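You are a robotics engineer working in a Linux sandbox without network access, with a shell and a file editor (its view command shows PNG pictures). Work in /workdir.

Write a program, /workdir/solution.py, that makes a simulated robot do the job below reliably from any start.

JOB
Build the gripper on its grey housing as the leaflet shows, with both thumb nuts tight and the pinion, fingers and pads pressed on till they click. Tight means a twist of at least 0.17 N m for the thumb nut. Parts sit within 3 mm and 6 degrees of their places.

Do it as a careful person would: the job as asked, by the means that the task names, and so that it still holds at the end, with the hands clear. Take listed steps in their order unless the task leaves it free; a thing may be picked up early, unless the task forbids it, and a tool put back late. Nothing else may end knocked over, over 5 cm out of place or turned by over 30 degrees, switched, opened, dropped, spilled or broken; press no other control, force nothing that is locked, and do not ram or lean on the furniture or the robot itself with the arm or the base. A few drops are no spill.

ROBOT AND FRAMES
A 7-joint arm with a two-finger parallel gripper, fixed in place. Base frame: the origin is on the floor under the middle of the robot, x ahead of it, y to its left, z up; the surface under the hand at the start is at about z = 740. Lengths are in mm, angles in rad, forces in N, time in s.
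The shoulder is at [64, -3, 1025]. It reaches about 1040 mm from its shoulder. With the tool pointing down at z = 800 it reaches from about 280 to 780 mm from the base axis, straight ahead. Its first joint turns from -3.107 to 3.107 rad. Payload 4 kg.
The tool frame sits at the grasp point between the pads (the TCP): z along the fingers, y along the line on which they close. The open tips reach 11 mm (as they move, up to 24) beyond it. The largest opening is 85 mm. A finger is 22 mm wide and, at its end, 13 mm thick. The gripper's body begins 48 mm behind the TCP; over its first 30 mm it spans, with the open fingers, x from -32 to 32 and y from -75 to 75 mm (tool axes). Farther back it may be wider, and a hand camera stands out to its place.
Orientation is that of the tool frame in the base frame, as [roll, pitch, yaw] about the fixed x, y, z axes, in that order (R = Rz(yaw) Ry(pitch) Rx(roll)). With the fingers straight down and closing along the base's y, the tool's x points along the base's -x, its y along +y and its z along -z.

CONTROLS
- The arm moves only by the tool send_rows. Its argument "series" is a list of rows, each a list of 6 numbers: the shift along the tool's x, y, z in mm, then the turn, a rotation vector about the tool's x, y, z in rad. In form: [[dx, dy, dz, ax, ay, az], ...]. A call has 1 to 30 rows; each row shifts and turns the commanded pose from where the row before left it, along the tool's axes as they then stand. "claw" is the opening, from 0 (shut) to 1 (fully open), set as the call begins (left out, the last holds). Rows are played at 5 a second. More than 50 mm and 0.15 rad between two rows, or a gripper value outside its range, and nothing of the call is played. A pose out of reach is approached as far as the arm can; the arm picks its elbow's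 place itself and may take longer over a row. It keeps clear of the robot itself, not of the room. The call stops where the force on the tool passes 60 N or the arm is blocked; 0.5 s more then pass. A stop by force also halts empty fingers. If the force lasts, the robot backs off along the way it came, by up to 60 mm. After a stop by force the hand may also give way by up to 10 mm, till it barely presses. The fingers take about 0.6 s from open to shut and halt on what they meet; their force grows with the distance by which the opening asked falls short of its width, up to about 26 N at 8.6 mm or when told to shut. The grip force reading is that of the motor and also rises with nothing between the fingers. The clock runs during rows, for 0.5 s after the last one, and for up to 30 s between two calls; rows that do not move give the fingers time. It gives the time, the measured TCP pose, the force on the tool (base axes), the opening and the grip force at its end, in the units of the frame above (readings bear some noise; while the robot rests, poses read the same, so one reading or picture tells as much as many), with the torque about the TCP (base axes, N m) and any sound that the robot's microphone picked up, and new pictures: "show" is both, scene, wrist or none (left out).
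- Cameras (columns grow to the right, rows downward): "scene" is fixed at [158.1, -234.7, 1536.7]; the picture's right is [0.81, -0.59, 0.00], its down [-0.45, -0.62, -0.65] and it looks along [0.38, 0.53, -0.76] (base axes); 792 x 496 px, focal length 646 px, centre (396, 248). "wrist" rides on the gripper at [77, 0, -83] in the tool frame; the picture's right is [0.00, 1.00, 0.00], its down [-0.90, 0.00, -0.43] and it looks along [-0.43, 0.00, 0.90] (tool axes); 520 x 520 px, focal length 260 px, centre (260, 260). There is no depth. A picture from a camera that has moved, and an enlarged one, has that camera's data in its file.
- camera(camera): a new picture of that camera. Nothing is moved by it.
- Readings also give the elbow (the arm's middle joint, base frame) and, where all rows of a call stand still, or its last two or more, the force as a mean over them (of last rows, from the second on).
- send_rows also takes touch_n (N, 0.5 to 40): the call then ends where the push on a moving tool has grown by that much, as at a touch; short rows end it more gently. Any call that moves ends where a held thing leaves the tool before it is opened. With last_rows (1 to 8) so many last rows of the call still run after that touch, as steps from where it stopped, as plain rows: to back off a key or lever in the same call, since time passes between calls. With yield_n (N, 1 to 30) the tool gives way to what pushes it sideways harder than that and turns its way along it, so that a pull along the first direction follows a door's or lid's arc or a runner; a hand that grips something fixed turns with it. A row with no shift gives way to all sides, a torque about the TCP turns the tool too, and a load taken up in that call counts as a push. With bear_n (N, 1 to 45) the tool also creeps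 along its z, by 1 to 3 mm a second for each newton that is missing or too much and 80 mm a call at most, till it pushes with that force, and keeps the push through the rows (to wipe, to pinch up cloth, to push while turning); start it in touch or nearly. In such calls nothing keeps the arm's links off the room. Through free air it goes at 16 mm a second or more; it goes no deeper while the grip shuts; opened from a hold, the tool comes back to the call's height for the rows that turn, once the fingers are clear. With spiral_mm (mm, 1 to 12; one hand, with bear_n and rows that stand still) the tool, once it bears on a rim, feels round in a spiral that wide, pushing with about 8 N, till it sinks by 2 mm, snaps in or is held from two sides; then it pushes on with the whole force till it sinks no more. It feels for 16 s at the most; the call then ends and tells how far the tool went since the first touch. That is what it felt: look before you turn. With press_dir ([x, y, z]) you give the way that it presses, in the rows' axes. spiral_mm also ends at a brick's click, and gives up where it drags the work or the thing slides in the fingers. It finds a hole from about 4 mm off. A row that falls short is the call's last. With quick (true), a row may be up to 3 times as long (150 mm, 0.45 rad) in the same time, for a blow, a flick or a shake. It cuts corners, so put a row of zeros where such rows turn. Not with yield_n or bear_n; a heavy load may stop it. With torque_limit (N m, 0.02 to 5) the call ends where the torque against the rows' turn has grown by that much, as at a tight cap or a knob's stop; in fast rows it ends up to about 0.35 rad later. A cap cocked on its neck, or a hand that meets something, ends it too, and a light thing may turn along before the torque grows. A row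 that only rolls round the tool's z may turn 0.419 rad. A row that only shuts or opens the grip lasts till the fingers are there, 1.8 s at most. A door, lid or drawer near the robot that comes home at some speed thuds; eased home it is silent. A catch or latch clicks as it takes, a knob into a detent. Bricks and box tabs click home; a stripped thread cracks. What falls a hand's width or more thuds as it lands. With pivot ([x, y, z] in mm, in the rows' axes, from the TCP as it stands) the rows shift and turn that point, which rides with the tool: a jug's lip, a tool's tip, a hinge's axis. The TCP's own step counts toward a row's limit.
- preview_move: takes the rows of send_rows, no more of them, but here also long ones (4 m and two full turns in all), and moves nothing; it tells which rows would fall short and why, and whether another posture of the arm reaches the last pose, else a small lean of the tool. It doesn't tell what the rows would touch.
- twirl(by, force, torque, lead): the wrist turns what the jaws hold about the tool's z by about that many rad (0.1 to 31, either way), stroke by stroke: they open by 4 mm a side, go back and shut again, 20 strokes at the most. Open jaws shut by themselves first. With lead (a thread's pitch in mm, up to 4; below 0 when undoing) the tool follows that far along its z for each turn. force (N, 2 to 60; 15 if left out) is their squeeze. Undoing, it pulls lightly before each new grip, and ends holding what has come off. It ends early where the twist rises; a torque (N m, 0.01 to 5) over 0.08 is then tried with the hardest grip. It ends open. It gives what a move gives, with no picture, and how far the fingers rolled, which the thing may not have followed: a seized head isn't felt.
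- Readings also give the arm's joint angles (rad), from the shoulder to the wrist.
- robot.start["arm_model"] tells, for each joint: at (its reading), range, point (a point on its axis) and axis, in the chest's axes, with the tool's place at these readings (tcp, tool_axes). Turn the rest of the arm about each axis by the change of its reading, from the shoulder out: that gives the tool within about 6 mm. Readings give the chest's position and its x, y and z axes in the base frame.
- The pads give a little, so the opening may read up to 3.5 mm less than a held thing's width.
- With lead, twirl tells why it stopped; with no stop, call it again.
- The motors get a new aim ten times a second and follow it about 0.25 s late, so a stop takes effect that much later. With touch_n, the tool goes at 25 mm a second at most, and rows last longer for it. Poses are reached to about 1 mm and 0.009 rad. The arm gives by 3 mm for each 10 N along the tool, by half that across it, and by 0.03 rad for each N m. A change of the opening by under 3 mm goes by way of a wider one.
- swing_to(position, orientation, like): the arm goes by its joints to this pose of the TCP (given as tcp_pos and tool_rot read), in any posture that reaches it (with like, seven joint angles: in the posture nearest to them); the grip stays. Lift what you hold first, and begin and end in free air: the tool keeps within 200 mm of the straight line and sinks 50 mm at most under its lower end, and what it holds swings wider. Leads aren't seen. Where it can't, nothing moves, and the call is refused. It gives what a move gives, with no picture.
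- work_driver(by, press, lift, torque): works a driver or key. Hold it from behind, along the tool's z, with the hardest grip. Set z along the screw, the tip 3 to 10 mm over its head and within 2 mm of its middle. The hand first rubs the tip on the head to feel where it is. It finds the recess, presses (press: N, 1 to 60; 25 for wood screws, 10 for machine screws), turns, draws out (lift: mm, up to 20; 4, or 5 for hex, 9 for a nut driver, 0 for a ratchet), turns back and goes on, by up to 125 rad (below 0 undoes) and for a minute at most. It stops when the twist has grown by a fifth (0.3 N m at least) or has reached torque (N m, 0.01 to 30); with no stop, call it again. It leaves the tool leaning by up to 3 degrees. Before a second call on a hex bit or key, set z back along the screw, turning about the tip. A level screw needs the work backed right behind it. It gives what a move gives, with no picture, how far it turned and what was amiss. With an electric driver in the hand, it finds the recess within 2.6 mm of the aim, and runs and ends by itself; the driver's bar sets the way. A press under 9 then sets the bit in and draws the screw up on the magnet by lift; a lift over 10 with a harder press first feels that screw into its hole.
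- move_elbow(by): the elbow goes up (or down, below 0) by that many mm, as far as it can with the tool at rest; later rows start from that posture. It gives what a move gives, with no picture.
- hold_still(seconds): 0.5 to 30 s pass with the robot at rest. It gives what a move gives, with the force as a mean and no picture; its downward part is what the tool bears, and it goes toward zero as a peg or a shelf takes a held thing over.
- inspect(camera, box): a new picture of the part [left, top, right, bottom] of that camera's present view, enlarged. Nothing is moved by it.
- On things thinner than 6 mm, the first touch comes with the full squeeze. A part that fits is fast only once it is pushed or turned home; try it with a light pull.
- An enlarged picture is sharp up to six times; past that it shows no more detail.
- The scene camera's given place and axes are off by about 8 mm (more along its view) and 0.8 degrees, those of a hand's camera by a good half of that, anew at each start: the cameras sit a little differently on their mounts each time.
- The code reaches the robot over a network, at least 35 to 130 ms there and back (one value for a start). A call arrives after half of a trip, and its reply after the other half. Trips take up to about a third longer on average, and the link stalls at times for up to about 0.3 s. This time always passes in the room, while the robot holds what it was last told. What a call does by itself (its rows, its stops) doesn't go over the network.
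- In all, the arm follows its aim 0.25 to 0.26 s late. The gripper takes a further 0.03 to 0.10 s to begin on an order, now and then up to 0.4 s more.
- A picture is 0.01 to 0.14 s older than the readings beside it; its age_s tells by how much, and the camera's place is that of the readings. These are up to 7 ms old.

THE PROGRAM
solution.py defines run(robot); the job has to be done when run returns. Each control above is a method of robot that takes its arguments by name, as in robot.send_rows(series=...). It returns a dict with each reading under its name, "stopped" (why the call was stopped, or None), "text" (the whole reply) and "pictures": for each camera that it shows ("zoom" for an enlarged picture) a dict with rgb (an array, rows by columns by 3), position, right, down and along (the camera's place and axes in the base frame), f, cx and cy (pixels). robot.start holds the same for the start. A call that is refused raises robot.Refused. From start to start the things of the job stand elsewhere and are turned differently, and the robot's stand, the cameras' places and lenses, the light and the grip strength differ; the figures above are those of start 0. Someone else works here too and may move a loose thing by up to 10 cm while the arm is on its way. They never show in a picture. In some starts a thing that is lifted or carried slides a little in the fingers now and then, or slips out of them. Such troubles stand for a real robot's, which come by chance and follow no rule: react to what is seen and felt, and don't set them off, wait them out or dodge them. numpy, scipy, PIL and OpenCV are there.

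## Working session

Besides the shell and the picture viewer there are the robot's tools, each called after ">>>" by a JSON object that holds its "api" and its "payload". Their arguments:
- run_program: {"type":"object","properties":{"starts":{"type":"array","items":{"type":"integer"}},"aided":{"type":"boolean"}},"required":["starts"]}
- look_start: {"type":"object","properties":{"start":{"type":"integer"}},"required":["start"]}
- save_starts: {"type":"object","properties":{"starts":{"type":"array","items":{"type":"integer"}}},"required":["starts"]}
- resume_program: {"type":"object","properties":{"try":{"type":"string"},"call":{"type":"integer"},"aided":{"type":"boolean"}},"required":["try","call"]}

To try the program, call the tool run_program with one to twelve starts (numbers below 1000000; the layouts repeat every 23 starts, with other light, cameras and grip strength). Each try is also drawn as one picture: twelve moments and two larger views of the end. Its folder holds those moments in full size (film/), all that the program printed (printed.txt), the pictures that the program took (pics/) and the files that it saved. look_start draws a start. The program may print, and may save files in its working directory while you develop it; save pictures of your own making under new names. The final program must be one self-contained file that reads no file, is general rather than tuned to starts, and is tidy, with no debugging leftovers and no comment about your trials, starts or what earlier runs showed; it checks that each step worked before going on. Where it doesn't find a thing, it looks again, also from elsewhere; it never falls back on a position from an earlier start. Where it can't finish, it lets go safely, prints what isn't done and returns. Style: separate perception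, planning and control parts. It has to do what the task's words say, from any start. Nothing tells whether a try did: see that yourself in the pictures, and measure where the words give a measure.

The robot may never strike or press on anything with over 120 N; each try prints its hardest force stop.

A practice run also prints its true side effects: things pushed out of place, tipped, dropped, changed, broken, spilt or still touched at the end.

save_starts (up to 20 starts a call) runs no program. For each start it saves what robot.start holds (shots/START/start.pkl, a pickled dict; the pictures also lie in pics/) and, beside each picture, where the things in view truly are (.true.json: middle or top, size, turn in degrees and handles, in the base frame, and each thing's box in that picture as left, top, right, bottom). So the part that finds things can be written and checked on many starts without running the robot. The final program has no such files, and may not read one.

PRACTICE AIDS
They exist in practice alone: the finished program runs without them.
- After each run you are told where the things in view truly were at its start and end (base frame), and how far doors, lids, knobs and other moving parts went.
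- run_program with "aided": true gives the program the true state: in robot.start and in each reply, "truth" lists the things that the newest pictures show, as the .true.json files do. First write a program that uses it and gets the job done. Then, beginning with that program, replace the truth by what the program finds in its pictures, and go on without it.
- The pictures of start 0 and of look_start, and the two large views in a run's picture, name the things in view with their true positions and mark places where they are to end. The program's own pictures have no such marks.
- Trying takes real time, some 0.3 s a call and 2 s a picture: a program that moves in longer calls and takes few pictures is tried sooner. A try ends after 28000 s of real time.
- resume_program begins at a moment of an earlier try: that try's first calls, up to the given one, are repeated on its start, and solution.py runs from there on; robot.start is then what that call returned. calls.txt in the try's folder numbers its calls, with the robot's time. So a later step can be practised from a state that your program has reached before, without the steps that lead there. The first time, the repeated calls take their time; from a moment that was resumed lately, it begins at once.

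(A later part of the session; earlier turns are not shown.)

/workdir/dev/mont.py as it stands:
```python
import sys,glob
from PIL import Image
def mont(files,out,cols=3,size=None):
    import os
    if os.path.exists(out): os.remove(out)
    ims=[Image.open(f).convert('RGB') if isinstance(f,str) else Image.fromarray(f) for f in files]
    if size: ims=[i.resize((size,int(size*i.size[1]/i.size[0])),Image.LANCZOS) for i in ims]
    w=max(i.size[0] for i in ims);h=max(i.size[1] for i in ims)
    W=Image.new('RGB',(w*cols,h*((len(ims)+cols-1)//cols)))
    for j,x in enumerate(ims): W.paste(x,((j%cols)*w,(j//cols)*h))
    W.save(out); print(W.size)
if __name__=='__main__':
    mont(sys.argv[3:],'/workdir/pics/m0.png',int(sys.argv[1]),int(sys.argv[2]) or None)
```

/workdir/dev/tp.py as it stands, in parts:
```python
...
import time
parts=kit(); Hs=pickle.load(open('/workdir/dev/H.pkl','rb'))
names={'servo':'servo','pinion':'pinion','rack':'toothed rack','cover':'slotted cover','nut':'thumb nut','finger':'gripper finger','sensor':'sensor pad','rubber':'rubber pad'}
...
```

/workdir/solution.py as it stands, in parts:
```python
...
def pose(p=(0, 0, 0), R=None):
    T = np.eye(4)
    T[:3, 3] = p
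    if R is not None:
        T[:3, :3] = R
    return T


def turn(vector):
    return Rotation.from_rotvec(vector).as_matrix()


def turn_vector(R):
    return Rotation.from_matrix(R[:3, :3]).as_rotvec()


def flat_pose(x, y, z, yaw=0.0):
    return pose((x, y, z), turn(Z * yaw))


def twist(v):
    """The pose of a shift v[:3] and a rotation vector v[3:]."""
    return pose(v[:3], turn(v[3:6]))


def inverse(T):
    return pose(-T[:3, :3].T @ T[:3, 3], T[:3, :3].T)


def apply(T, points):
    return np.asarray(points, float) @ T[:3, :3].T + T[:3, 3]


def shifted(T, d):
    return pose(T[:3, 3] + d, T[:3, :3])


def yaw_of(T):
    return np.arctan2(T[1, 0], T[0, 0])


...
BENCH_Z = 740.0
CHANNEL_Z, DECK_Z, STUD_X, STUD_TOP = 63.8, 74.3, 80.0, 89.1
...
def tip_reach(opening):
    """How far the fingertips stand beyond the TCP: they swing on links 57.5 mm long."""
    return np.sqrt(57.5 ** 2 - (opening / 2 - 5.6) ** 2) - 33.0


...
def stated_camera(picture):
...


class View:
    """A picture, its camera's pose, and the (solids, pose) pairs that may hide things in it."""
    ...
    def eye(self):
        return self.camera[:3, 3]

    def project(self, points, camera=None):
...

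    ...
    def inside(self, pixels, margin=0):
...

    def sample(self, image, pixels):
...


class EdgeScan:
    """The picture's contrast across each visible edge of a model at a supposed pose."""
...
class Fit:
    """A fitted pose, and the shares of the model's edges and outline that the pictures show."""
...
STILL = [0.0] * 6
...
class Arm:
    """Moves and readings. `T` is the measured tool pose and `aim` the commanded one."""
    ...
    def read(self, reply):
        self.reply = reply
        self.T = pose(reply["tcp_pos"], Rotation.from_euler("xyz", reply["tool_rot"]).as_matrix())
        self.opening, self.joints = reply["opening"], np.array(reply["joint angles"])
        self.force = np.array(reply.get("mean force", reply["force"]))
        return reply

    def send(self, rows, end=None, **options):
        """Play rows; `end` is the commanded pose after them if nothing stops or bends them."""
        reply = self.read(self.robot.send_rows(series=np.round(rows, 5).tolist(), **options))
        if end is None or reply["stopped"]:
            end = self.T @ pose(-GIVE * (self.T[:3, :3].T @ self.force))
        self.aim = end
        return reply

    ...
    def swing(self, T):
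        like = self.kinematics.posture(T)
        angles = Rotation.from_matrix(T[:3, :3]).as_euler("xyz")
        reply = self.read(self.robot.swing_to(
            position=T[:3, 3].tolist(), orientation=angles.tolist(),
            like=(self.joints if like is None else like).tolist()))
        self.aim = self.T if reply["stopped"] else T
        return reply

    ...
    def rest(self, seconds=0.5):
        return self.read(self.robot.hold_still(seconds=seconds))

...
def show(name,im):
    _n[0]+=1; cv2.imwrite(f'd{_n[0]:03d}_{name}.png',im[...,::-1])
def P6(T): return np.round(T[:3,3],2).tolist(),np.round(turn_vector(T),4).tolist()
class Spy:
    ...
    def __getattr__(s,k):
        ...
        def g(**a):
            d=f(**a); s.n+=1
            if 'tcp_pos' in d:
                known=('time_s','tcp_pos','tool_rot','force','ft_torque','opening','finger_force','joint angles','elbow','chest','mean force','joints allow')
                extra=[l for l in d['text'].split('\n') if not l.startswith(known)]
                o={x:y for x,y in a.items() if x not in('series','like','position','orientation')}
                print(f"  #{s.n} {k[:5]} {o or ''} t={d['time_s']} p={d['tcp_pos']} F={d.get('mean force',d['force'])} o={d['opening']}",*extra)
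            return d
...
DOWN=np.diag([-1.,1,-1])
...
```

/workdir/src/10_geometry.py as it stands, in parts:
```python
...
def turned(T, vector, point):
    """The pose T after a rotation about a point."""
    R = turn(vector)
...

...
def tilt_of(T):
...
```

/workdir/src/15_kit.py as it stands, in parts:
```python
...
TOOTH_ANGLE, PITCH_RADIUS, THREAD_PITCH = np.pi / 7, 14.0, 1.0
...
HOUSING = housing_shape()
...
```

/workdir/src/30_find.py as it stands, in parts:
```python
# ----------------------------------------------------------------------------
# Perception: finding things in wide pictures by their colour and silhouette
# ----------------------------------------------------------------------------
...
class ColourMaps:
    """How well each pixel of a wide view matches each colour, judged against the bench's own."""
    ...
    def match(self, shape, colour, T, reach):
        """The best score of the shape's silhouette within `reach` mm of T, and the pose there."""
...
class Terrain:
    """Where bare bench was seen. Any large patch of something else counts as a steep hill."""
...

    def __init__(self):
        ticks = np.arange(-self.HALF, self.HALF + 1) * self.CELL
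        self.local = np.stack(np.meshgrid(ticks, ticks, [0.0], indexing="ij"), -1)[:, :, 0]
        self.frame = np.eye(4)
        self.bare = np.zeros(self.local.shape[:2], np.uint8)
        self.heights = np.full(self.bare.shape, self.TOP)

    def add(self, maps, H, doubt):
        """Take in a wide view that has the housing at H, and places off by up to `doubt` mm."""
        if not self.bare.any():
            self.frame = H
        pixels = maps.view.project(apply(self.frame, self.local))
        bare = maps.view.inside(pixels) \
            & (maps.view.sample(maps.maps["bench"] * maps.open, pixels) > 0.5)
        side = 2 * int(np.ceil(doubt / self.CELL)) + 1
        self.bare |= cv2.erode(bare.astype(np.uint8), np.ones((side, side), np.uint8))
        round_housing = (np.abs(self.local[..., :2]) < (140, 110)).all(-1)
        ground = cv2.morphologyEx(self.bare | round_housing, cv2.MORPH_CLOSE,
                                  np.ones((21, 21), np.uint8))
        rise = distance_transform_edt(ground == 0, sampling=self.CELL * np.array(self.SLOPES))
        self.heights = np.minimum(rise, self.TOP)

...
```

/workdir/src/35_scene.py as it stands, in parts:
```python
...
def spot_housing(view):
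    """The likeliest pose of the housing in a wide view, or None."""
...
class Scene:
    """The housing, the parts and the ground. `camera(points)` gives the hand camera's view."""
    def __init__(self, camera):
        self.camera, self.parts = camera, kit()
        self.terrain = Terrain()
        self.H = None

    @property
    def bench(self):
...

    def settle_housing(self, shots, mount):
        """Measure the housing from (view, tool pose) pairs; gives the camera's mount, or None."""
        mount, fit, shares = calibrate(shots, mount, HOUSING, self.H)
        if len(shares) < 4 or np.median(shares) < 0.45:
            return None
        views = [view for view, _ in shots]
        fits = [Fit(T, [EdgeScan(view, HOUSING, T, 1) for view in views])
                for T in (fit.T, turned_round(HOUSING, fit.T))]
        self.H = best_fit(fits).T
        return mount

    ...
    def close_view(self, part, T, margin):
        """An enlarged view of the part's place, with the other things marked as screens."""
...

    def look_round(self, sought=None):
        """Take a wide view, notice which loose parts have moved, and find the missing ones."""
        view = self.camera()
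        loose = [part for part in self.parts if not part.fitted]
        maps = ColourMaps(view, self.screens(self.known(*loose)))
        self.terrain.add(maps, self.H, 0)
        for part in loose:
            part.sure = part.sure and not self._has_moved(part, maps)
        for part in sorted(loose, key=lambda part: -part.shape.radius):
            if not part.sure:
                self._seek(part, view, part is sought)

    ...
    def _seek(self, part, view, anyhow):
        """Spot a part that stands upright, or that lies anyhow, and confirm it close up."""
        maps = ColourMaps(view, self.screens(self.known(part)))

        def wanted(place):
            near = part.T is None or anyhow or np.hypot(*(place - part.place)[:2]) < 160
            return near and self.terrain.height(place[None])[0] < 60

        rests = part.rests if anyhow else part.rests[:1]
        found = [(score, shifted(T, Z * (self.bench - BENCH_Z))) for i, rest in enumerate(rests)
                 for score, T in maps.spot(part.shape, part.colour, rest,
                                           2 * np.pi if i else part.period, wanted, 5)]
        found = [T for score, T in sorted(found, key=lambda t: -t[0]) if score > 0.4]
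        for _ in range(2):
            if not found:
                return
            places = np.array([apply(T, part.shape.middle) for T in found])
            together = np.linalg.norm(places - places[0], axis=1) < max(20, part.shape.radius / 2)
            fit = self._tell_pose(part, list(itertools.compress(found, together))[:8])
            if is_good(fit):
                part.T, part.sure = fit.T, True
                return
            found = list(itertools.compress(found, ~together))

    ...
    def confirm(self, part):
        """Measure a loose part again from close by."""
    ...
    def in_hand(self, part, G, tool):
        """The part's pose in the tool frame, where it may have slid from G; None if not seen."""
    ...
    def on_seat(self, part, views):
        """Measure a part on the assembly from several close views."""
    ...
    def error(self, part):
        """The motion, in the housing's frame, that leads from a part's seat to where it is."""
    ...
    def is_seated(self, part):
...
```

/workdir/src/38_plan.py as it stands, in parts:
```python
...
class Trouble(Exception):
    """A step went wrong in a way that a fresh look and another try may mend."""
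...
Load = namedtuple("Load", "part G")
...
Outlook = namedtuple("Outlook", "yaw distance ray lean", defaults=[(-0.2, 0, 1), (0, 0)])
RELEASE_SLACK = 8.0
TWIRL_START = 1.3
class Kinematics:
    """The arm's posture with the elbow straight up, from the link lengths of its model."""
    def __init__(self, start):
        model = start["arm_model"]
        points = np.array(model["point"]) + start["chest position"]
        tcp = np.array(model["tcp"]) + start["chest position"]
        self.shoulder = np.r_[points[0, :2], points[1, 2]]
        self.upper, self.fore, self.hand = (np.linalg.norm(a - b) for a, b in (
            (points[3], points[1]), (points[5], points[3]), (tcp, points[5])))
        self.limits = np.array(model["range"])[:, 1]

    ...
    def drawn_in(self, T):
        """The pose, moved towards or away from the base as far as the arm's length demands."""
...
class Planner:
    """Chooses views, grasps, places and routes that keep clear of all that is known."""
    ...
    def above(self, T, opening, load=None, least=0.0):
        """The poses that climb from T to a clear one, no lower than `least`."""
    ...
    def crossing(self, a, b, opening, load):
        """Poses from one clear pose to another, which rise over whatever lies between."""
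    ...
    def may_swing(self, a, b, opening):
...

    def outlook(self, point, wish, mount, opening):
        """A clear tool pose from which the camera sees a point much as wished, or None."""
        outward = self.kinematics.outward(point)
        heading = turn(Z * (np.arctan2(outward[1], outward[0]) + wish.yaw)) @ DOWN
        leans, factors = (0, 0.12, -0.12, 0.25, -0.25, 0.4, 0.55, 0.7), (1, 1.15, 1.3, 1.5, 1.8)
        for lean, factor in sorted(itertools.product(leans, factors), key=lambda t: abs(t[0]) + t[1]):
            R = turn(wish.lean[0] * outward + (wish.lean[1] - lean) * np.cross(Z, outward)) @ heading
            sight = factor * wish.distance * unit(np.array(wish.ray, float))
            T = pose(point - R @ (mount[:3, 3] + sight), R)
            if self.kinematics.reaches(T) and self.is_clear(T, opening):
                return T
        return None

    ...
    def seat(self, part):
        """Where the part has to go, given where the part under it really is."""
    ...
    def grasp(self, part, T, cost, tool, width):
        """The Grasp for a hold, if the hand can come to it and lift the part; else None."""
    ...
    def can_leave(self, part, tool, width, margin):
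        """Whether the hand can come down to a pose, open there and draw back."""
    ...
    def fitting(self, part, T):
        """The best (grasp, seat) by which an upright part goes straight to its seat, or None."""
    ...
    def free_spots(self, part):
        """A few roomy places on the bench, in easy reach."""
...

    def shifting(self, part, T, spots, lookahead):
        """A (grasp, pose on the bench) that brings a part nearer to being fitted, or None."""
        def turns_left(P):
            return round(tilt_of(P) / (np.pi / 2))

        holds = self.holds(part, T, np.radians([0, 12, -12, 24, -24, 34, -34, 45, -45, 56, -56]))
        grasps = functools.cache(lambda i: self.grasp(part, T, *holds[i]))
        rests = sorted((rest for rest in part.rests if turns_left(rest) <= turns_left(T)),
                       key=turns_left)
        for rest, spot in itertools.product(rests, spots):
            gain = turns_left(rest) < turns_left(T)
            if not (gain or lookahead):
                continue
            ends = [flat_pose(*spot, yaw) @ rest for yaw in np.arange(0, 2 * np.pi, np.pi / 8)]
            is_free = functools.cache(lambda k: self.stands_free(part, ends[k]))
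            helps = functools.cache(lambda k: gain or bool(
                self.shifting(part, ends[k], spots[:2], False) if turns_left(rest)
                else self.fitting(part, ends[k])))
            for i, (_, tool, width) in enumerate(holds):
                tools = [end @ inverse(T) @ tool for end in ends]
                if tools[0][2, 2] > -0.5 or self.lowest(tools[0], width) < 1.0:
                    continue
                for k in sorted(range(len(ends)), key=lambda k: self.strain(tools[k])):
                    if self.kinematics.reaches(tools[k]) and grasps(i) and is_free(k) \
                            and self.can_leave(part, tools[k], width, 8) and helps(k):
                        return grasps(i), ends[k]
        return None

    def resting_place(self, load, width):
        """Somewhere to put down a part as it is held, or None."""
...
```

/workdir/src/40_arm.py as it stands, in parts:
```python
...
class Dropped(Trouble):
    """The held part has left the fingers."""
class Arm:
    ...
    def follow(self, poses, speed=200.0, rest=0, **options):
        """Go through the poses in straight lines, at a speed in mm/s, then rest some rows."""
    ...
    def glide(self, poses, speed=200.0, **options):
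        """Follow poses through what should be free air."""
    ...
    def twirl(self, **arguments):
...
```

```bash
cd /workdir; python3 - <<'EOF'
s=open('src/30_find.py').read()
s=s.replace('''    def __init__(self):
        ticks =''','''    def __init__(self, H):
        ticks =''').replace("self.frame = np.eye(4)","self.frame = H")
s=s.replace('''    def add(self, maps, H, doubt):
        """Take in a wide view that has the housing at H, and places off by up to `doubt` mm."""
        if not self.bare.any():
            self.frame = H
        pixels = maps.view.project(apply(self.frame, self.local))
        bare = maps.view.inside(pixels) \\
            & (maps.view.sample(maps.maps["bench"] * maps.open, pixels) > 0.5)
        side = 2 * int(np.ceil(doubt / self.CELL)) + 1
        self.bare |= cv2.erode(bare.astype(np.uint8), np.ones((side, side), np.uint8))
''','''    def add(self, maps):
        pixels = maps.view.project(apply(self.frame, self.local))
        self.bare |= maps.view.inside(pixels) \\
            & (maps.view.sample(maps.maps["bench"] * maps.open, pixels) > 0.5)
''')
open('src/30_find.py','w').write(s)
s=open('src/35_scene.py').read()
s=s.replace('''        self.terrain = Terrain()
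        self.H = None
''','''        self.H = self.terrain = None
''')
s=s.replace('''    def settle_housing(''','''    def look_for_housing(self):
        view = self.camera()
        self.H = spot_housing(view)
        if self.H is not None:
            self.terrain = Terrain(self.H)
            self.terrain.add(ColourMaps(view))
        return self.H is not None

    def settle_housing(''')
s=s.replace("self.terrain.add(maps, self.H, 0)","self.terrain.add(maps)")
open('src/35_scene.py','w').write(s)
s=open('src/38_plan.py').read()
s=s.replace('''    def outlook(self, point''','''    def overhead(self, point):
        """A pose that looks down on a point from above the reach of anything on the bench."""
        outward = self.kinematics.outward(point)
        R = turn(Z * (np.arctan2(outward[1], outward[0]) + np.pi)) @ DOWN
        return self.kinematics.drawn_in(pose(point * LEVEL + Z * (BENCH_Z + 345), R))

    def outlook(self, point''')
open('src/38_plan.py','w').write(s)
EOF
cat > src/50_job.py <<'EOF'


# ----------------------------------------------------------------------------
# Control: the job
# ----------------------------------------------------------------------------

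CALIBRATION_VIEWS = [
    Outlook(3.14, 250, (0, -0.55, 1)), Outlook(1.9, 220, lean=(0.4, 0)),
    Outlook(1.5, 250, (0, 0.55, 1)), Outlook(0.6, 220, Z, (0, -0.4)),
    Outlook(3.14, 250, (0, 0.55, 1)), Outlook(4.4, 220, lean=(-0.4, 0)),
    Outlook(4.8, 250, (0, -0.55, 1))]
OPPOSITE_VIEWS = [Outlook(np.pi + k * 1.57, 190, (-0.42, 0, 1)) for k in (1, -1)]
SURVEY_PLACES = [(0, 0), (270, 0), (-270, 0), (-200, 130), (200, 130), (200, -130), (-200, -130),
                 (-450, 0), (450, 0)]
TRIES_PER_PART = 12
TIGHT_TORQUE = 0.2


class GiveUp(Exception):
    """The job can't be finished."""


class Assembler:
    """Fits the parts one by one, looking afresh after every step and every mishap."""

    def __init__(self, robot):
        self.robot, self.arm = robot, Arm(robot)
        self.scene = Scene(self.arm.picture)
        self.planner = Planner(self.arm.kinematics, self.scene)
        self.load = None

    def build(self):
        self.find_housing()
        self.survey()
        for part in self.scene.parts:
            for _ in range(TRIES_PER_PART):
                self.attempt(self.advance, part)
                if part.fitted:
                    break
            else:
                raise GiveUp(f"the {part.name} could not be fitted")

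    def attempt(self, step, *arguments):
        """Do a step; after a mishap, get the hand empty and clear for the next one."""
        for _ in range(4):
            try:
                return step(*arguments)
            except Trouble as trouble:
                print(f"{step.__name__}: {trouble}")
                if isinstance(trouble, Dropped):
                    self.lose_load()
                step, arguments = self.clear_hand, ()
        raise GiveUp("the hand could not be got clear")

    def advance(self, part):
        """Fit the part, or else move it to where or turn it to how it can be taken for that."""
        if part.base:
            self.examine(part.base)
        self.locate(part)
        plan = self.planner.fitting(part, part.T)
        if plan:
            self.pick(part, plan[0])
            self.fit(part, plan[1])
            return
        spots = self.planner.free_spots(part)
        plan = self.planner.shifting(part, part.T, spots, lookahead=True)
        if not plan:
            raise Trouble(f"there is no way to take the {part.name}")
        self.pick(part, plan[0])
        self.set_down(plan[1])

    # Moving about

    def travel(self, goal):
        """Go up, across and down to a pose near the bench or the assembly."""
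        arm, planner, opening = self.arm, self.planner, self.arm.opening
        climb = planner.above(arm.aim, opening, self.load)
        descent = planner.above(goal, opening, self.load)[::-1]
        way = climb[3::3] + climb[-1:]
        if self.load or not planner.may_swing(climb[-1], descent[0], opening):
            way += planner.crossing(climb[-1], descent[0], opening, self.load)
        if len(way) > 1 or len(climb) > 1:
            arm.glide(way, 160 if self.load else 240)
        arm.swing(descent[0])
        if len(descent) > 1:
            arm.glide(descent[3::3] + [goal], touch_n=8)

    def look_from(self, point, wish):
        goal = self.planner.outlook(point, wish, self.arm.mount, self.arm.opening)
        if goal is not None:
            self.travel(goal)
        return goal is not None

    def clear_hand(self):
        """Put down whatever is held, and rise clear."""
        if self.load:
            self.arm.glide([shifted(self.arm.aim, 20 * Z)])
            place = self.planner.resting_place(self.load, self.arm.opening)
            if place is None:
                raise Trouble("there is nowhere to put the part down")
            self.set_down(place)
        self.arm.glide(self.planner.above(self.arm.aim, self.arm.opening))

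    # Looking

    def find_housing(self):
        """Find the housing, and calibrate the hand camera on it."""
        arm, scene = self.arm, self.scene
        picture = self.robot.start["pictures"]["scene"]
        guess = spot_housing(View(picture, stated_camera(picture)))
        places = [550 * turn(Z * angle) @ X for angle in (0, 0.6, -0.6, 1.2, -1.2)]
        arm.grip(20)
        for place in places if guess is None else [guess[:3, 3]] + places:
            arm.swing(self.planner.overhead(place))
            if not scene.look_for_housing():
                continue
            shots = []
            for wish in CALIBRATION_VIEWS:
                if self.look_from(apply(scene.H, CHANNEL_Z * Z), wish):
                    shots.append((arm.picture(apply(scene.H, 1.1 * HOUSING.corners)), arm.T))
            mount = scene.settle_housing(shots, arm.mount)
            if mount is not None:
                arm.mount = mount
                return
            arm.glide([self.planner.overhead(arm.T[:3, 3])])
        raise GiveUp("the housing was not found")

    def survey(self):
        """Look over the bench till every part is found."""
        for i, place in enumerate(SURVEY_PLACES):
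            if i >= 3 and all(part.sure for part in self.scene.parts):
                return
            self.attempt(self.look_over, apply(self.scene.H, (*place, 0)), Outlook(np.pi, 400))

    def look_over(self, point, wish, sought=None):
        if self.look_from(point, wish):
            self.scene.look_round(sought)

    def locate(self, part):
        """Look for a loose part where it was last, then round there, then all over the bench."""
        looks = [(apply(self.scene.H, (*place, 0)), Outlook(np.pi + yaw, 400))
                 for yaw in (0, 1.2) for place in SURVEY_PLACES]
        if part.T is not None:
            last = part.place * LEVEL + Z * self.scene.bench
            looks = [(last, Outlook(np.pi + yaw, distance))
                     for yaw, distance in ((0, 290), (1.5, 380), (-1.5, 380))] + looks
        for point, wish in looks:
            self.look_over(point, wish, None if part.sure else part)
            if part.sure:
                return
        raise GiveUp(f"the {part.name} was not found")

    def examine(self, part):
        """Measure a part on the assembly from two sides; whether it was seen there."""
        top = apply(part.T, part.shape.middle * LEVEL + (part.shape.high[2] - 8) * Z)
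        views = [self.scene.close_view(part, part.T, 6)
                 for wish in OPPOSITE_VIEWS if self.look_from(top, wish)]
        return self.scene.on_seat(part, views)

    def check_load(self):
        """See how the held part sits in the fingers now."""
        part, G = self.load
        if self.arm.opening < 2:
            raise Dropped(f"the {part.name} is no longer in the fingers")
        seen = self.scene.in_hand(part, G, self.arm.T)
        if seen is not None:
            self.load = Load(part, seen)

    def lose_load(self):
        if self.load:
            part, G = self.load
            part.T = shifted(self.arm.T @ G, Z * (self.scene.bench - (self.arm.T @ G)[2, 3]))
            part.sure, self.load = False, None

    # Taking and putting down

    def pick(self, part, grasp):
        arm, planned = self.arm, part.T
        back = pose(-grasp.approach * Z)
        arm.grip(grasp.opening)
        self.travel(part.T @ inverse(grasp.G) @ back)
        if not self.scene.confirm(part) or np.linalg.norm((part.T - planned)[:3, 3]) > 5:
            raise Trouble(f"the {part.name} is not where it was seen")
        tool = part.T @ inverse(grasp.G)
        arm.swing(tool @ back, keep_posture=True)
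        if arm.follow([tool], 25, rest=1, touch_n=5) and (inverse(tool) @ arm.T)[2, 3] < -2.5:
            part.sure = False
            arm.glide([tool @ back])
            raise Trouble(f"the fingers met something on the way to the {part.name}")
        G = shifted(grasp.G, (inverse(arm.T) @ part.T - grasp.G)[:3, 3] * (X + Z))
        arm.grip(0)
        if not grasp.width - 4 < arm.opening < grasp.width + 2:
            part.sure = False
            arm.grip(grasp.opening)
            arm.glide([tool @ back])
            raise Trouble(f"the fingers did not close on the {part.name} as planned")
        self.load = Load(part, G)
        arm.glide([shifted(arm.aim, 25 * Z)], 100, rest=1)
        self.check_load()

    def set_down(self, T):
        part = self.load.part
        self.travel(shifted(T, 15 * Z) @ inverse(self.load.G))
        self.check_load()
        self.arm.follow([shifted(T, -4 * Z) @ inverse(self.load.G)], 12, touch_n=3)
        self.release()
        part.T, part.sure = T, False

    def release(self):
        """Ease the push, open the fingers and draw back."""
        arm, (part, G) = self.arm, self.load
        if arm.force[2] > 3:
            arm.follow([shifted(arm.aim, Z * 0.4 * (arm.force[2] - 2))], rest=1)
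        part.T, self.load = arm.T @ G, None
        arm.grip(arm.opening + RELEASE_SLACK)
        arm.glide([arm.aim @ pose(-25 * Z)], 80)

    # Fitting

    def height_over(self, seat):
        return (self.arm.T @ self.load.G - seat)[2, 3]

    def fit(self, part, seat):
        self.travel(shifted(seat, (part.entry + 10) * Z) @ inverse(self.load.G))
        for offset in ((0, 0), (0, 1), (0, -1), (1.2, 0), (-1.2, 0), (0, 0)):
            if self.insert(part, seat @ pose((*offset, 0))):
                break
            self.arm.glide([shifted(self.arm.T, (part.entry + 8 - self.height_over(seat)) * Z)],
                           40, rest=1)
        else:
            raise Trouble(f"the {part.name} did not go on")
        self.release()
        if part.fastening == "screw":
            self.tighten(part, seat)
        part.fitted = self.examine(part) and self.scene.is_seated(part)
        if not part.fitted:
            raise Trouble(f"the {part.name} does not sit right")

    def insert(self, part, seat):
        """Lower the held part on to its mate; whether it went home, or a nut took the thread."""
        arm = self.arm
        self.check_load()
        tool = seat @ inverse(self.load.G)
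        if not self.planner.can_leave(part, tool, arm.opening, 0.5):
            raise Trouble(f"the {part.name} has slid too far in the fingers")
        arm.swing(shifted(tool, (part.entry + 3) * Z), keep_posture=True)
        arm.sounds.clear()
        arm.follow([shifted(tool, -3 * Z)], 12, rest=1, touch_n=3)
        if part.fastening == "screw":
            return self.start_thread(seat)
        if self.height_over(seat) > 3 and part.shape.radius < 50:
            arm.send([STILL] * 5, bear_n=10, spiral_mm=3)
        if part.fastening is None:
            return self.height_over(seat) < 2
        for force in (8, 14, 22):
            if "snap" not in arm.sounds and self.height_over(seat) < 4:
                arm.send([STILL] * 8, bear_n=force)
        return "snap" in arm.sounds

    def start_thread(self, seat):
        """Turn the held nut under a light push; whether it then holds against a light pull."""
        arm = self.arm
        arm.follow([turned(arm.aim, -Z * angle, seat[:3, 3]) for angle in np.arange(1, 24) * 0.13],
                   bear_n=4)
        arm.follow([shifted(arm.T, 2.5 * Z)], 10, rest=3)
        holds = arm.force[2] < -1.5
        if holds:
            arm.follow([shifted(arm.aim, -2 * Z)], 10, rest=1)
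        else:
            arm.glide([shifted(arm.aim, 6 * Z)])
            arm.glide([turned(arm.aim, Z * angle, seat[:3, 3]) for angle in (1, 2, 2.99)])
        return holds

    def tighten(self, nut, seat):
        """Run a started nut down its thread and tighten it till the wrist reads enough twist."""
        arm, grip = self.arm, nut.grips[0]
        height = nut.T[2, 3] + grip.centre[2] - grip.depth + tip_reach(grip.width)
        outward = self.arm.kinematics.outward(seat[:3, 3])
        heading = np.arctan2(outward[1], outward[0]) + np.pi + TWIRL_START
        tool = pose(seat[:3, 3] * LEVEL + height * Z, turn(Z * heading) @ DOWN)
        arm.swing(shifted(tool, 20 * Z))
        arm.glide([tool], touch_n=6)
        for _ in range(5):
            if arm.twirl(by=31, force=15, torque=0.25, lead=THREAD_PITCH):
                break
        for _ in range(4):
            arm.swing(pose(tool[:3, 3] * LEVEL + arm.T[2, 3] * Z, tool[:3, :3]), keep_posture=True)
            arm.grip(0)
            arm.follow([turned(arm.aim, -Z * 0.03 * i, seat[:3, 3]) for i in range(1, 31)],
                       torque_limit=0.32)
            arm.rest()
            twist_felt = arm.torque[2]
            arm.grip(grip.width + RELEASE_SLACK + 4)
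            if twist_felt > TIGHT_TORQUE:
                break
        nut.T = seat
        arm.glide([shifted(arm.aim, 25 * Z)])
        if twist_felt <= TIGHT_TORQUE:
            raise Trouble(f"the {nut.name} did not get tight")


def run(robot):
    assembler = Assembler(robot)
    try:
        assembler.build()
    except (GiveUp, Trouble) as reason:
        print(f"Stopped: {reason}.")
    missing = [part.name for part in assembler.scene.parts if not part.fitted]
    print("Not done: " + ", ".join(missing) if missing else "The gripper is built.")
EOF
cat > dev/spy.py <<'EOF'


# ---- development logging ----
import pickle, time, traceback, gzip
def P6(T): return np.round(T[:3,3],2).tolist(),np.round(turn_vector(T),3).tolist()
class Spy:
    def __init__(s,r): s.r=r; s.start=r.start; s.Refused=r.Refused; s.n=0; s.t=0
    def __getattr__(s,k):
        f=getattr(s.r,k)
        def g(**a):
            try: d=f(**a)
            except s.r.Refused as e:
                s.n+=1; print('  REFUSED',k,e,{x:y for x,y in a.items() if x!='series'}); raise
            s.n+=1
            if k in('send_rows','swing_to','twirl','hold_still'):
                known=('time_s','tcp_pos','tool_rot','force','ft_torque','opening','finger_force','joint angles','elbow','chest','mean force','joints allow')
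                extra=[l[:110] for l in d['text'].split('\n') if not l.startswith(known)]
                o={x:y for x,y in a.items() if x not in('series','like','position','orientation')}
                q=d['joint angles']
                print(f"    #{s.n} {k[:5]}{len(a.get('series',[])) or ''} {o or ''} t={d['time_s']:.0f} p={d['tcp_pos']} F={d.get('mean force',d['force'])} M={d['ft_torque'][2]} o={d['opening']} j3={q[2]:.2f} j7={q[6]:.2f}",*extra)
                s.t=d['time_s']
            return d
        return g
def draw(v,shape,T,gain=1.3,im=None):
    e=EdgeScan(v,shape,T,1)
    if im is None: im=np.clip(v.rgb*gain,0,255).astype(np.uint8).copy()
    o,w=e.match(np.zeros(len(e.points)),.3)
    for p,a,b in zip(e.pixels,o,w): cv2.circle(im,tuple(np.rint(p*16).astype(int).tolist()),14,(255,255,0) if b>0.3 and abs(a)<max(.9,.35*e.scale) else (255,0,255),-1,cv2.LINE_AA,4)
    return im
_n=[0]; _fits=[]; _A=[None]
def show(name,im):
    _n[0]+=1; name=f'd{_n[0]:03d}_{name}'.replace(' ','_'); cv2.imwrite(name+'.jpg',im[...,::-1]); return name
def FS(f): return 'None' if f is None else f'{f.share:.2f}/{f.outline_share:.2f}/{f.count}'
_fit_pose=fit_pose
def fit_pose(views,shape,T,*a,**k):
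    f=_fit_pose(views,shape,T,*a,**k); _fits.append((views,shape,T,f)); return f
def hook(cls,name,after=None,before=None):
    f=getattr(cls,name)
    @functools.wraps(f)
    def g(self,*a,**k):
        if before: before(self,*a)
        n=len(_fits); t=time.process_time(); r=f(self,*a,**k)
        if after: after(self,r,_fits[n:],time.process_time()-t,*a)
        return r
    setattr(cls,name,g)
def pic(tag,part,fits,T=None):
    fits=[x for x in fits if x[3]]
    if not fits: return ''
    vs,sh,T0,f=max(fits,key=lambda x:x[3].merit)
    return show(tag+'_'+part.name[:11],np.hstack([draw(v,sh,f.T if T is None else T) for v in vs]))
hook(Scene,'_tell_pose',lambda s,r,fits,t,part,g:print(f'  tell {part.name} {FS(r)} n={len(fits)} {t:.1f}s',r and (np.round(apply(r.T,part.shape.middle),1).tolist(),round(np.degrees(yaw_of(r.T))),round(np.degrees(tilt_of(r.T)))),[round(x[3].merit) for x in fits if x[3]],pic('tell',part,fits)))
hook(Scene,'confirm',lambda s,r,fits,t,part:print(f'  confirm {part.name} {FS(fits[0][3])}',fits[0][3] and P6(inverse(fits[0][2])@fits[0][3].T),pic('confirm',part,fits)))
hook(Scene,'in_hand',lambda s,r,fits,t,part,G,tool:print(f'  inhand {part.name}',[(FS(x[3]),x[3] and np.round((inverse(tool)@x[3].T-G)[:3,3],2).tolist(),x[3] and np.round(turn_vector(inverse(tool)@x[3].T@inverse(G)),3).tolist()) for x in fits],pic('hand',part,fits,None if r is None else tool@r)))
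hook(Scene,'on_seat',lambda s,r,fits,t,part,views:print(f'  onseat {part.name} {FS(fits[0][3])} views={len(views)} off',np.round(apply(s.error(part),apply(part.seat,part.shape.middle))-apply(part.seat,part.shape.middle),2).tolist(),np.round(np.degrees(turn_vector(s.error(part))),1).tolist(),pic('seat',part,fits)))
hook(Scene,'look_round',lambda s,r,fits,t,*a:print(f'  looked {t:.1f}s unsure:',[p.name for p in s.parts if not p.sure]))
hook(Scene,'settle_housing',lambda s,r,fits,t,shots,m:print(f'  housing {t:.1f}s',P6(s.H),r is not None and P6(inverse(m)@r),[round(Fit(s.H,[EdgeScan(v,HOUSING,s.H,1)]).share,2) for v,_ in shots]))
hook(Planner,'fitting',lambda s,r,fits,t,part,T:T is part.T and print(f'  fitting {t:.1f}s',r and (r[0].width,r[0].opening,round(r[0].approach),round(r[0].cost,2))))
hook(Planner,'shifting',lambda s,r,fits,t,part,T,*a:T is part.T and print(f'  shifting {t:.1f}s',r and (r[0].width,r[0].opening,round(r[0].cost,2),'tilt',round(180-np.degrees(tilt_of(T@inverse(r[0].G)))),round(180-np.degrees(tilt_of(r[1]@inverse(r[0].G)))),P6(r[1]))))
def _state(s):
    return dict(H=s.scene.H,mount=s.arm.mount,terrain=(s.scene.terrain.frame,np.packbits(s.scene.terrain.bare),s.scene.terrain.heights.astype(np.uint16)),parts=[(p.T,p.sure,p.fitted) for p in s.scene.parts],aim=s.arm.aim,model=s.robot.start['arm_model'],lens={k:v for k,v in s.robot.start['pictures']['wrist'].items() if k!='rgb'})
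def _adv(s,part):
    print(f'== {part.name} (call {s.robot.n}, t={s.robot.t:.0f}, cpu {time.process_time():.0f})'); pickle.dump(_state(s),gzip.open(f'state{s.robot.n:04d}.pkl.gz','wb'))
hook(Assembler,'advance',before=_adv)
hook(Assembler,'insert',lambda s,r,fits,t,part,seat:print('  insert',r,P6(inverse(seat)@s.arm.T@s.load.G),s.arm.sounds))
hook(Assembler,'survey',lambda s,*a:show('terrain',np.dstack([s.scene.terrain.heights*.85,s.scene.terrain.bare*200,0*s.scene.terrain.bare]).astype(np.uint8)))
_run=run
def run(robot):
    try: _run(Spy(robot))
    except Exception: print(traceback.format_exc())
    print('cpu',time.process_time())
EOF
cat > dev/build.sh <<'EOF'
#!/bin/bash
# build.sh        -> final file;  build.sh dev [extra.py] -> with logging
cd /workdir
if [ "$1" = dev ]; then cat src/*.py dev/spy.py ${2:+dev/$2} > solution.py; else cat src/*.py > solution.py; fi
python3 -m py_compile solution.py && python3 -m pyflakes solution.py 2>/dev/null; wc -l solution.py
EOF
chmod +x dev/build.sh; dev/build.sh dev
cat > dev/lib.py <<'EOF'
import glob,json,pickle,sys,time,gzip
for f in sorted(glob.glob('/workdir/src/*.py')): exec(compile(open(f).read(),f,'exec'))
_s=open('/workdir/dev/spy.py').read(); exec(_s[:_s.index('_n=[0]')])
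def FS(f): return 'None' if f is None else f'{f.share:.2f}/{f.outline_share:.2f}/{f.count}'
sys.path.insert(0,'/workdir/dev')
from mont import mont
def load(i):
    d=pickle.load(open(f'/workdir/shots/{i}/start.pkl','rb'))
    t={}
    for c in('scene','wrist'):
        for x in json.load(open(f'/workdir/shots/{i}/pics/000_{c}.true.json'))['things']:
            t.setdefault((x['name'],*x['centre']),x)[c]=x.get('box')
    return d,list(t.values())
from PIL import Image
def runviews(R,mount=None):
    out=[]; m0=None
    for j in sorted(glob.glob(f'/workdir/runs/{R}*/pics/*.json')):
        if 'true' in j: continue
        p=json.load(open(j)); p['rgb']=np.array(Image.open(j[:-4]+'png').convert('RGB')); v=View(p,stated_camera(p)); v.name=j.split('/')[-1]; out.append(v)
    return out
EOF
cat > dev/tplan.py <<'EOF'
from lib import *
Hs=pickle.load(open('/workdir/dev/H.pkl','rb'))
names={'servo':'servo','pinion':'pinion','rack':'toothed rack','cover':'slotted cover','nut':'thumb nut','finger':'gripper finger','sensor':'sensor pad','rubber':'rubber pad'}
def tname(p): return [v for k,v in names.items() if k in p.name][0]
def world(i):
    d,t=load(i); sc=Scene(None); sc.H=Hs[i]; sc.terrain=Terrain(sc.H)
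    for c in('scene','wrist'):
        p=d['pictures'][c]; sc.terrain.add(ColourMaps(View(p,stated_camera(p))))
    for part in sc.parts:
        c=[x for x in t if x['name']==tname(part) and not x.get('used')]
        if not c: print('missing',part.name); continue
        c[0]['used']=1; x=c[0]
        part.T=flat_pose(*x['centre'][:2],740,np.radians(x['yaw']))@pose(-part.shape.middle*LEVEL); part.sure=True
    return sc,Planner(Kinematics(d),sc),d
if __name__=='__main__':
  for i in map(int,sys.argv[1:]):
    sc,pl,d=world(i); out=[]; t0=time.time()
    for part in sc.parts:
        if part.T is not None:
            f=pl.fitting(part,part.T); s=''
            if not f:
                t1=time.time(); g=pl.shifting(part,part.T,pl.free_spots(part),True)
                s=f'[SHIFT r={np.linalg.norm((part.place-pl.kinematics.shoulder)[:2]):.0f} {g and round(180-np.degrees(tilt_of(part.T@inverse(g[0].G))))} {time.time()-t1:.1f}s]'
                if g: f=pl.fitting(part,g[1])
            out.append(f'{part.name[:6]}{s} '+(f'{f[0].width:.0f}/{f[0].cost:.1f}' if f else 'NONE'))
        part.T=sc.H@part.seat; part.fitted=part.sure=True
    print(i,f'{time.time()-t0:.0f}s',' | '.join(out),flush=True)
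EOF
cd dev; python3 tplan.py $(seq 0 22)
```

```text
1782 solution.py
0 2s servo 20/0.0 | pinion[SHIFT r=739 12 0.4s] 16/0.0 | blue r 15/0.7 | red ra 15/0.6 | cover 58/0.1 | thumb  25/0.0 | thumb  25/1.3 | blue f 6/0.1 | red fi 6/0.0 | sensor 16/0.1 | rubber 16/0.0
1 4s servo[SHIFT r=582 None 0.7s] NONE | pinion 16/1.4 | blue r 15/0.6 | red ra 12/0.1 | cover[SHIFT r=668 0 1.2s] 58/0.0 | thumb  25/0.0 | thumb  25/0.0 | blue f 6/0.0 | red fi[SHIFT r=739 12 0.1s] 6/0.1 | sensor[SHIFT r=762 12 0.1s] 16/0.1 | rubber 16/0.1
2 0s servo 20/0.4 | pinion 16/0.0 | blue r 15/0.7 | red ra 12/0.3 | cover 58/0.1 | thumb  25/0.0 | thumb  25/0.0 | blue f 6/0.1 | red fi 6/0.0 | sensor 16/0.1 | rubber 16/0.0
3 0s servo 20/0.0 | pinion 16/0.0 | blue r 12/0.2 | red ra 12/0.0 | cover 58/0.1 | thumb  25/0.0 | thumb  25/0.0 | blue f[SHIFT r=792 24 0.2s] 6/0.0 | red fi 6/0.0 | sensor 16/1.3 | rubber 16/0.1
4 1s servo[SHIFT r=736 12 0.1s] 20/0.0 | pinion 16/0.0 | blue r 12/0.8 | red ra 12/0.1 | cover 58/1.2 | thumb  25/0.0 | thumb  25/0.0 | blue f 6/0.1 | red fi 6/0.1 | sensor 31/0.6 | rubber[SHIFT r=729 12 0.1s] 16/0.1
5 0s servo 20/0.0 | pinion[SHIFT r=776 12 0.3s] 16/0.0 | blue r 12/0.0 | red ra 12/0.2 | cover 58/0.1 | thumb  25/0.0 | thumb  25/0.0 | blue f 6/0.1 | red fi 6/0.0 | sensor 16/0.1 | rubber 16/0.0
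missing thumb nut at the red end
6 1s servo[SHIFT r=552 12 0.1s] 20/0.0 | pinion[SHIFT r=842 24 0.2s] 16/0.0 | blue r 12/0.4 | red ra[SHIFT r=652 12 0.1s] 15/0.7 | cover 58/0.1 | thumb  25/0.0 | blue f 6/0.1 | red fi 6/0.0 | sensor 16/0.1 | rubber 27/5.5
7 1s servo 20/0.0 | pinion 16/0.0 | blue r 15/2.5 | red ra 12/0.2 | cover 58/1.3 | thumb  25/0.0 | thumb  25/0.0 | blue f[SHIFT r=852 34 0.1s] 6/0.0 | red fi 6/0.0 | sensor 16/0.1 | rubber[SHIFT r=568 12 0.3s] 16/0.0
8 3s servo 20/1.3 | pinion 16/0.0 | blue r 12/0.2 | red ra 12/0.0 | cover[SHIFT r=578 0 1.3s] 58/0.0 | thumb  25/0.0 | thumb  25/0.0 | blue f 6/0.0 | red fi 6/1.9 | sensor 16/0.0 | rubber 27/0.7
9 6s servo 20/0.0 | pinion[SHIFT r=656 None 4.2s] NONE | blue r 12/0.1 | red ra 12/0.0 | cover[SHIFT r=776 None 0.1s] NONE | thumb  25/0.0 | thumb  25/0.0 | blue f 6/0.0 | red fi[SHIFT r=713 12 0.1s] 6/0.1 | sensor 16/0.0 | rubber 16/0.1
10 3s servo 20/0.1 | pinion 16/0.0 | blue r 15/0.7 | red ra 12/1.3 | cover[SHIFT r=608 0 1.4s] 58/0.0 | thumb  25/0.0 | thumb  25/0.0 | blue f 6/0.1 | red fi 6/0.0 | sensor 16/0.1 | rubber 16/0.1
11 4s servo 20/0.0 | pinion 16/0.1 | blue r 15/0.7 | red ra[SHIFT r=763 12 0.1s] 15/0.7 | cover 58/0.0 | thumb  25/0.0 | thumb [SHIFT r=546 12 2.6s] 25/0.0 | blue f 6/0.1 | red fi 6/0.0 | sensor 16/0.1 | rubber[SHIFT r=757 12 0.1s] 16/0.0
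12 19s servo[SHIFT r=447 0 0.3s] 20/0.2 | pinion 16/0.0 | blue r 12/0.0 | red ra[SHIFT r=702 12 0.1s] 12/0.0 | cover 58/0.1 | thumb [SHIFT r=571 None 14.6s] NONE | thumb  25/0.0 | blue f 6/0.0 | red fi[SHIFT r=614 None 1.7s] NONE | sensor 16/0.0 | rubber[SHIFT r=829 24 0.1s] 16/0.0
13 2s servo 20/0.1 | pinion 16/0.0 | blue r 12/0.0 | red ra 12/0.1 | cover 58/0.1 | thumb [SHIFT r=248 12 0.2s] 25/0.0 | thumb  25/0.0 | blue f[SHIFT r=801 56 0.1s] 6/0.1 | red fi[SHIFT r=613 None 1.4s] NONE | sensor 16/0.0 | rubber 16/0.0
14 1s servo 20/0.0 | pinion[SHIFT r=781 12 0.3s] 16/0.0 | blue r 12/0.2 | red ra 12/0.0 | cover 58/0.1 | thumb  25/0.1 | thumb  25/0.0 | blue f[SHIFT r=712 12 0.1s] 6/0.0 | red fi 6/0.0 | sensor 31/0.7 | rubber 16/0.1
15 1s servo 20/0.0 | pinion 16/0.0 | blue r[SHIFT r=712 24 0.1s] 15/0.7 | red ra 15/0.8 | cover 58/2.6 | thumb  25/0.0 | thumb  25/0.0 | blue f 6/0.0 | red fi 6/0.1 | sensor 16/0.1 | rubber 27/0.7
16 1s servo[SHIFT r=750 12 0.1s] 20/0.2 | pinion 16/0.0 | blue r 12/0.0 | red ra 15/1.9 | cover 58/3.6 | thumb  25/0.0 | thumb  25/0.0 | blue f 6/0.0 | red fi 6/0.1 | sensor 16/0.0 | rubber 27/0.6
17 9s servo 20/0.1 | pinion 16/0.0 | blue r 12/0.0 | red ra 12/0.2 | cover[SHIFT r=657 12 8.0s] 58/0.0 | thumb  25/0.0 | thumb  25/0.0 | blue f 6/0.1 | red fi 6/0.0 | sensor 16/0.2 | rubber 16/0.0
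18 4s servo[SHIFT r=740 12 0.1s] 20/0.0 | pinion 16/0.0 | blue r 12/0.0 | red ra 15/1.5 | cover[SHIFT r=407 0 1.3s] 58/0.0 | thumb  25/0.0 | thumb  25/0.9 | blue f 6/0.1 | red fi 6/0.1 | sensor 16/0.0 | rubber 16/0.1
19 3s servo 20/0.1 | pinion 16/0.0 | blue r[SHIFT r=745 24 0.1s] 12/0.8 | red ra 12/0.0 | cover 58/1.4 | thumb  25/0.0 | thumb  25/0.0 | blue f[SHIFT r=782 24 0.1s] 6/0.0 | red fi 6/0.1 | sensor 16/0.0 | rubber[SHIFT r=525 None 1.9s] NONE
20 12s servo[SHIFT r=768 12 0.1s] 20/0.2 | pinion 16/0.0 | blue r[SHIFT r=825 24 0.1s] 12/0.0 | red ra 12/0.0 | cover[SHIFT r=679 None 10.2s] NONE | thumb  25/0.0 | thumb  25/0.0 | blue f 6/0.0 | red fi 6/0.1 | sensor[SHIFT r=511 12 0.2s] 16/0.0 | rubber 16/0.1
21 7s servo 20/0.4 | pinion 16/0.0 | blue r 12/0.0 | red ra[SHIFT r=486 12 0.1s] 12/0.0 | cover 58/0.1 | thumb [SHIFT r=515 12 2.5s] 25/0.0 | thumb  25/0.0 | blue f[SHIFT r=497 None 2.2s] NONE | red fi[SHIFT r=755 24 0.1s] 6/0.0 | sensor 16/0.1 | rubber 16/0.1
22 1s servo 20/0.1 | pinion 16/0.0 | blue r 12/0.1 | red ra 12/0.4 | cover[SHIFT r=844 None 0.3s] NONE | thumb  25/0.0 | thumb  25/0.0 | blue f[SHIFT r=727 12 0.1s] 6/0.0 | red fi 6/0.0 | sensor[SHIFT r=726 12 0.1s] 16/0.0 | rubber 16/0.1
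```

>>> {"api": "run_program", "payload": {"starts": [2]}}

```text
start 2: the program ran to its end; ended at 701 s after 257 calls; force stops 1, the hardest at 66 N; side effects: none; picture: runs/018_start2/film.png
truly, at the start (base frame, mm): servo middle [571.0, 263.0, 764.0], turned 10.0 degrees; slotted cover middle [665.0, 106.0, 744.0], turned 119.0 degrees; toothed rack middle [427.0, 193.0, 757.0], turned -79.0 degrees; toothed rack middle [608.0, -74.0, 757.0], turned 126.0 degrees; pinion middle [630.0, 320.0, 749.0], turned 64.0 degrees; gripper finger middle [350.0, 170.0, 783.0], turned 3.0 degrees; rubber pad middle [472.0, 463.0, 752.0], turned 132.0 degrees; thumb nut middle [491.0, -139.0, 747.0], turned 71.0 degrees; gripper finger middle [320.0, 90.0, 783.0], turned 69.0 degrees; sensor pad middle [390.0, -8.0, 752.0], turned -8.0 degrees; thumb nut middle [720.0, -31.0, 747.0], turned -77.0 degrees
truly, at the end (base frame, mm): slotted cover middle [522.0, 119.0, 819.0], turned -90.0 degrees; toothed rack middle [511.0, 117.0, 821.0], turned -90.0 degrees; toothed rack middle [533.0, 125.0, 821.0], turned 90.0 degrees; pinion middle [522.0, 120.0, 816.0], turned 55.0 degrees; gripper finger middle [350.0, 170.0, 783.0], turned 3.0 degrees; rubber pad middle [472.0, 463.0, 752.0], turned 132.0 degrees; thumb nut middle [522.0, 40.0, 830.0], turned 152.0 degrees; gripper finger middle [320.0, 90.0, 783.0], turned 69.0 degrees; sensor pad middle [390.0, -8.0, 752.0], turned -8.0 degrees; thumb nut middle [720.0, -31.0, 747.0], turned -77.0 degrees; scrap tray middle [607.0, 600.0, 754.0], turned -90.0 degrees; cracked gear middle [482.0, 620.0, 750.0], turned -70.0 degrees; leaflet middle [862.0, 91.0, 873.0], turned -92.0 degrees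; leaflet middle [826.0, 800.0, 873.0], turned -90.0 degrees
tops so far: 1, the hardest at 66 N
== thumb nut at the blue end (call 242, t=671, cpu 62)
    #243 swing  t=672 p=[678.7, 418.5, 924.7] F=[0.5, 1.0, -0.4] M=-0.04 o=0.3 j3=-0.01 j7=-0.01 stops so far: 1, the hardest at 66 N
  looked 0.1s unsure: []
  fitting 0.0s None
  shifting 4.1s None
advance: there is no way to take the thumb nut at the blue end
    #245 send_1  t=677 p=[678.7, 418.5, 924.7] F=[-0.11, -0.19, -0.21] M=0.0 o=0.3 j3=-0.01 j7=-0.01 stops so far: 1, the hardest at 66 N
== thumb nut at the blue end (call 245, t=677, cpu 67)
    #246 swing  t=678 p=[678.6, 418.5, 924.7] F=[0.7, -1.1, -0.6] M=-0.02 o=0.3 j3=-0.01 j7=-0.01 stops so far: 1, the hardest at 66 N
  looked 0.1s unsure: []
  fitting 0.0s None
  shifting 4.1s None
advance: there is no way to take the thumb nut at the blue end
    #248 send_1  t=683 p=[678.7, 418.5, 924.7] F=[0.21, 0.08, 0.2] M=-0.01 o=0.3 j3=-0.01 j7=-0.01 stops so far: 1, the hardest at 66 N
== thumb nut at the blue end (call 248, t=683, cpu 71)
    #249 swing  t=683 p=[678.7, 418.5, 924.7] F=[0.1, -1.0, -0.1] M=0.01 o=0.3 j3=-0.01 j7=-0.01 stops so far: 1, the hardest at 66 N
  looked 0.1s unsure: []
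  fitting 0.0s None
  shifting 4.3s None
advance: there is no way to take the thumb nut at the blue end
    #251 send_1  t=689 p=[678.7, 418.5, 924.7] F=[0.08, -0.18, -0.45] M=0.02 o=0.3 j3=-0.01 j7=-0.01 stops so far: 1, the hardest at 66 N
== thumb nut at the blue end (call 251, t=689, cpu 76)
    #252 swing  t=690 p=[678.7, 418.5, 924.7] F=[0.0, 0.5, -0.1] M=0.0 o=0.3 j3=-0.01 j7=-0.01 stops so far: 1, the hardest at 66 N
  looked 0.1s unsure: []
  fitting 0.0s None
  shifting 4.6s None
advance: there is no way to take the thumb nut at the blue end
    #254 send_1  t=695 p=[678.7, 418.5, 924.7] F=[-0.34, 0.02, -0.11] M=-0.01 o=0.3 j3=-0.01 j7=-0.01 stops so far: 1, the hardest at 66 N
== thumb nut at the blue end (call 254, t=695, cpu 81)
    #255 swing  t=696 p=[678.7, 418.5, 924.7] F=[0.6, 0.8, 0.4] M=-0.01 o=0.3 j3=-0.01 j7=-0.01 stops so far: 1, the hardest at 66 N
  looked 0.1s unsure: []
  fitting 0.0s None
  shifting 4.1s None
advance: there is no way to take the thumb nut at the blue end
    #257 send_1  t=701 p=[678.6, 418.5, 924.7] F=[0.14, -0.21, 0.0] M=-0.02 o=0.3 j3=-0.01 j7=-0.01 stops so far: 1, the hardest at 66 N
Stopped: the thumb nut at the blue end could not be fitted.
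Not done: thumb nut at the blue end, thumb nut at the red end, blue finger, red finger, sensor pad, rubber pad
cpu 85.028215337
```

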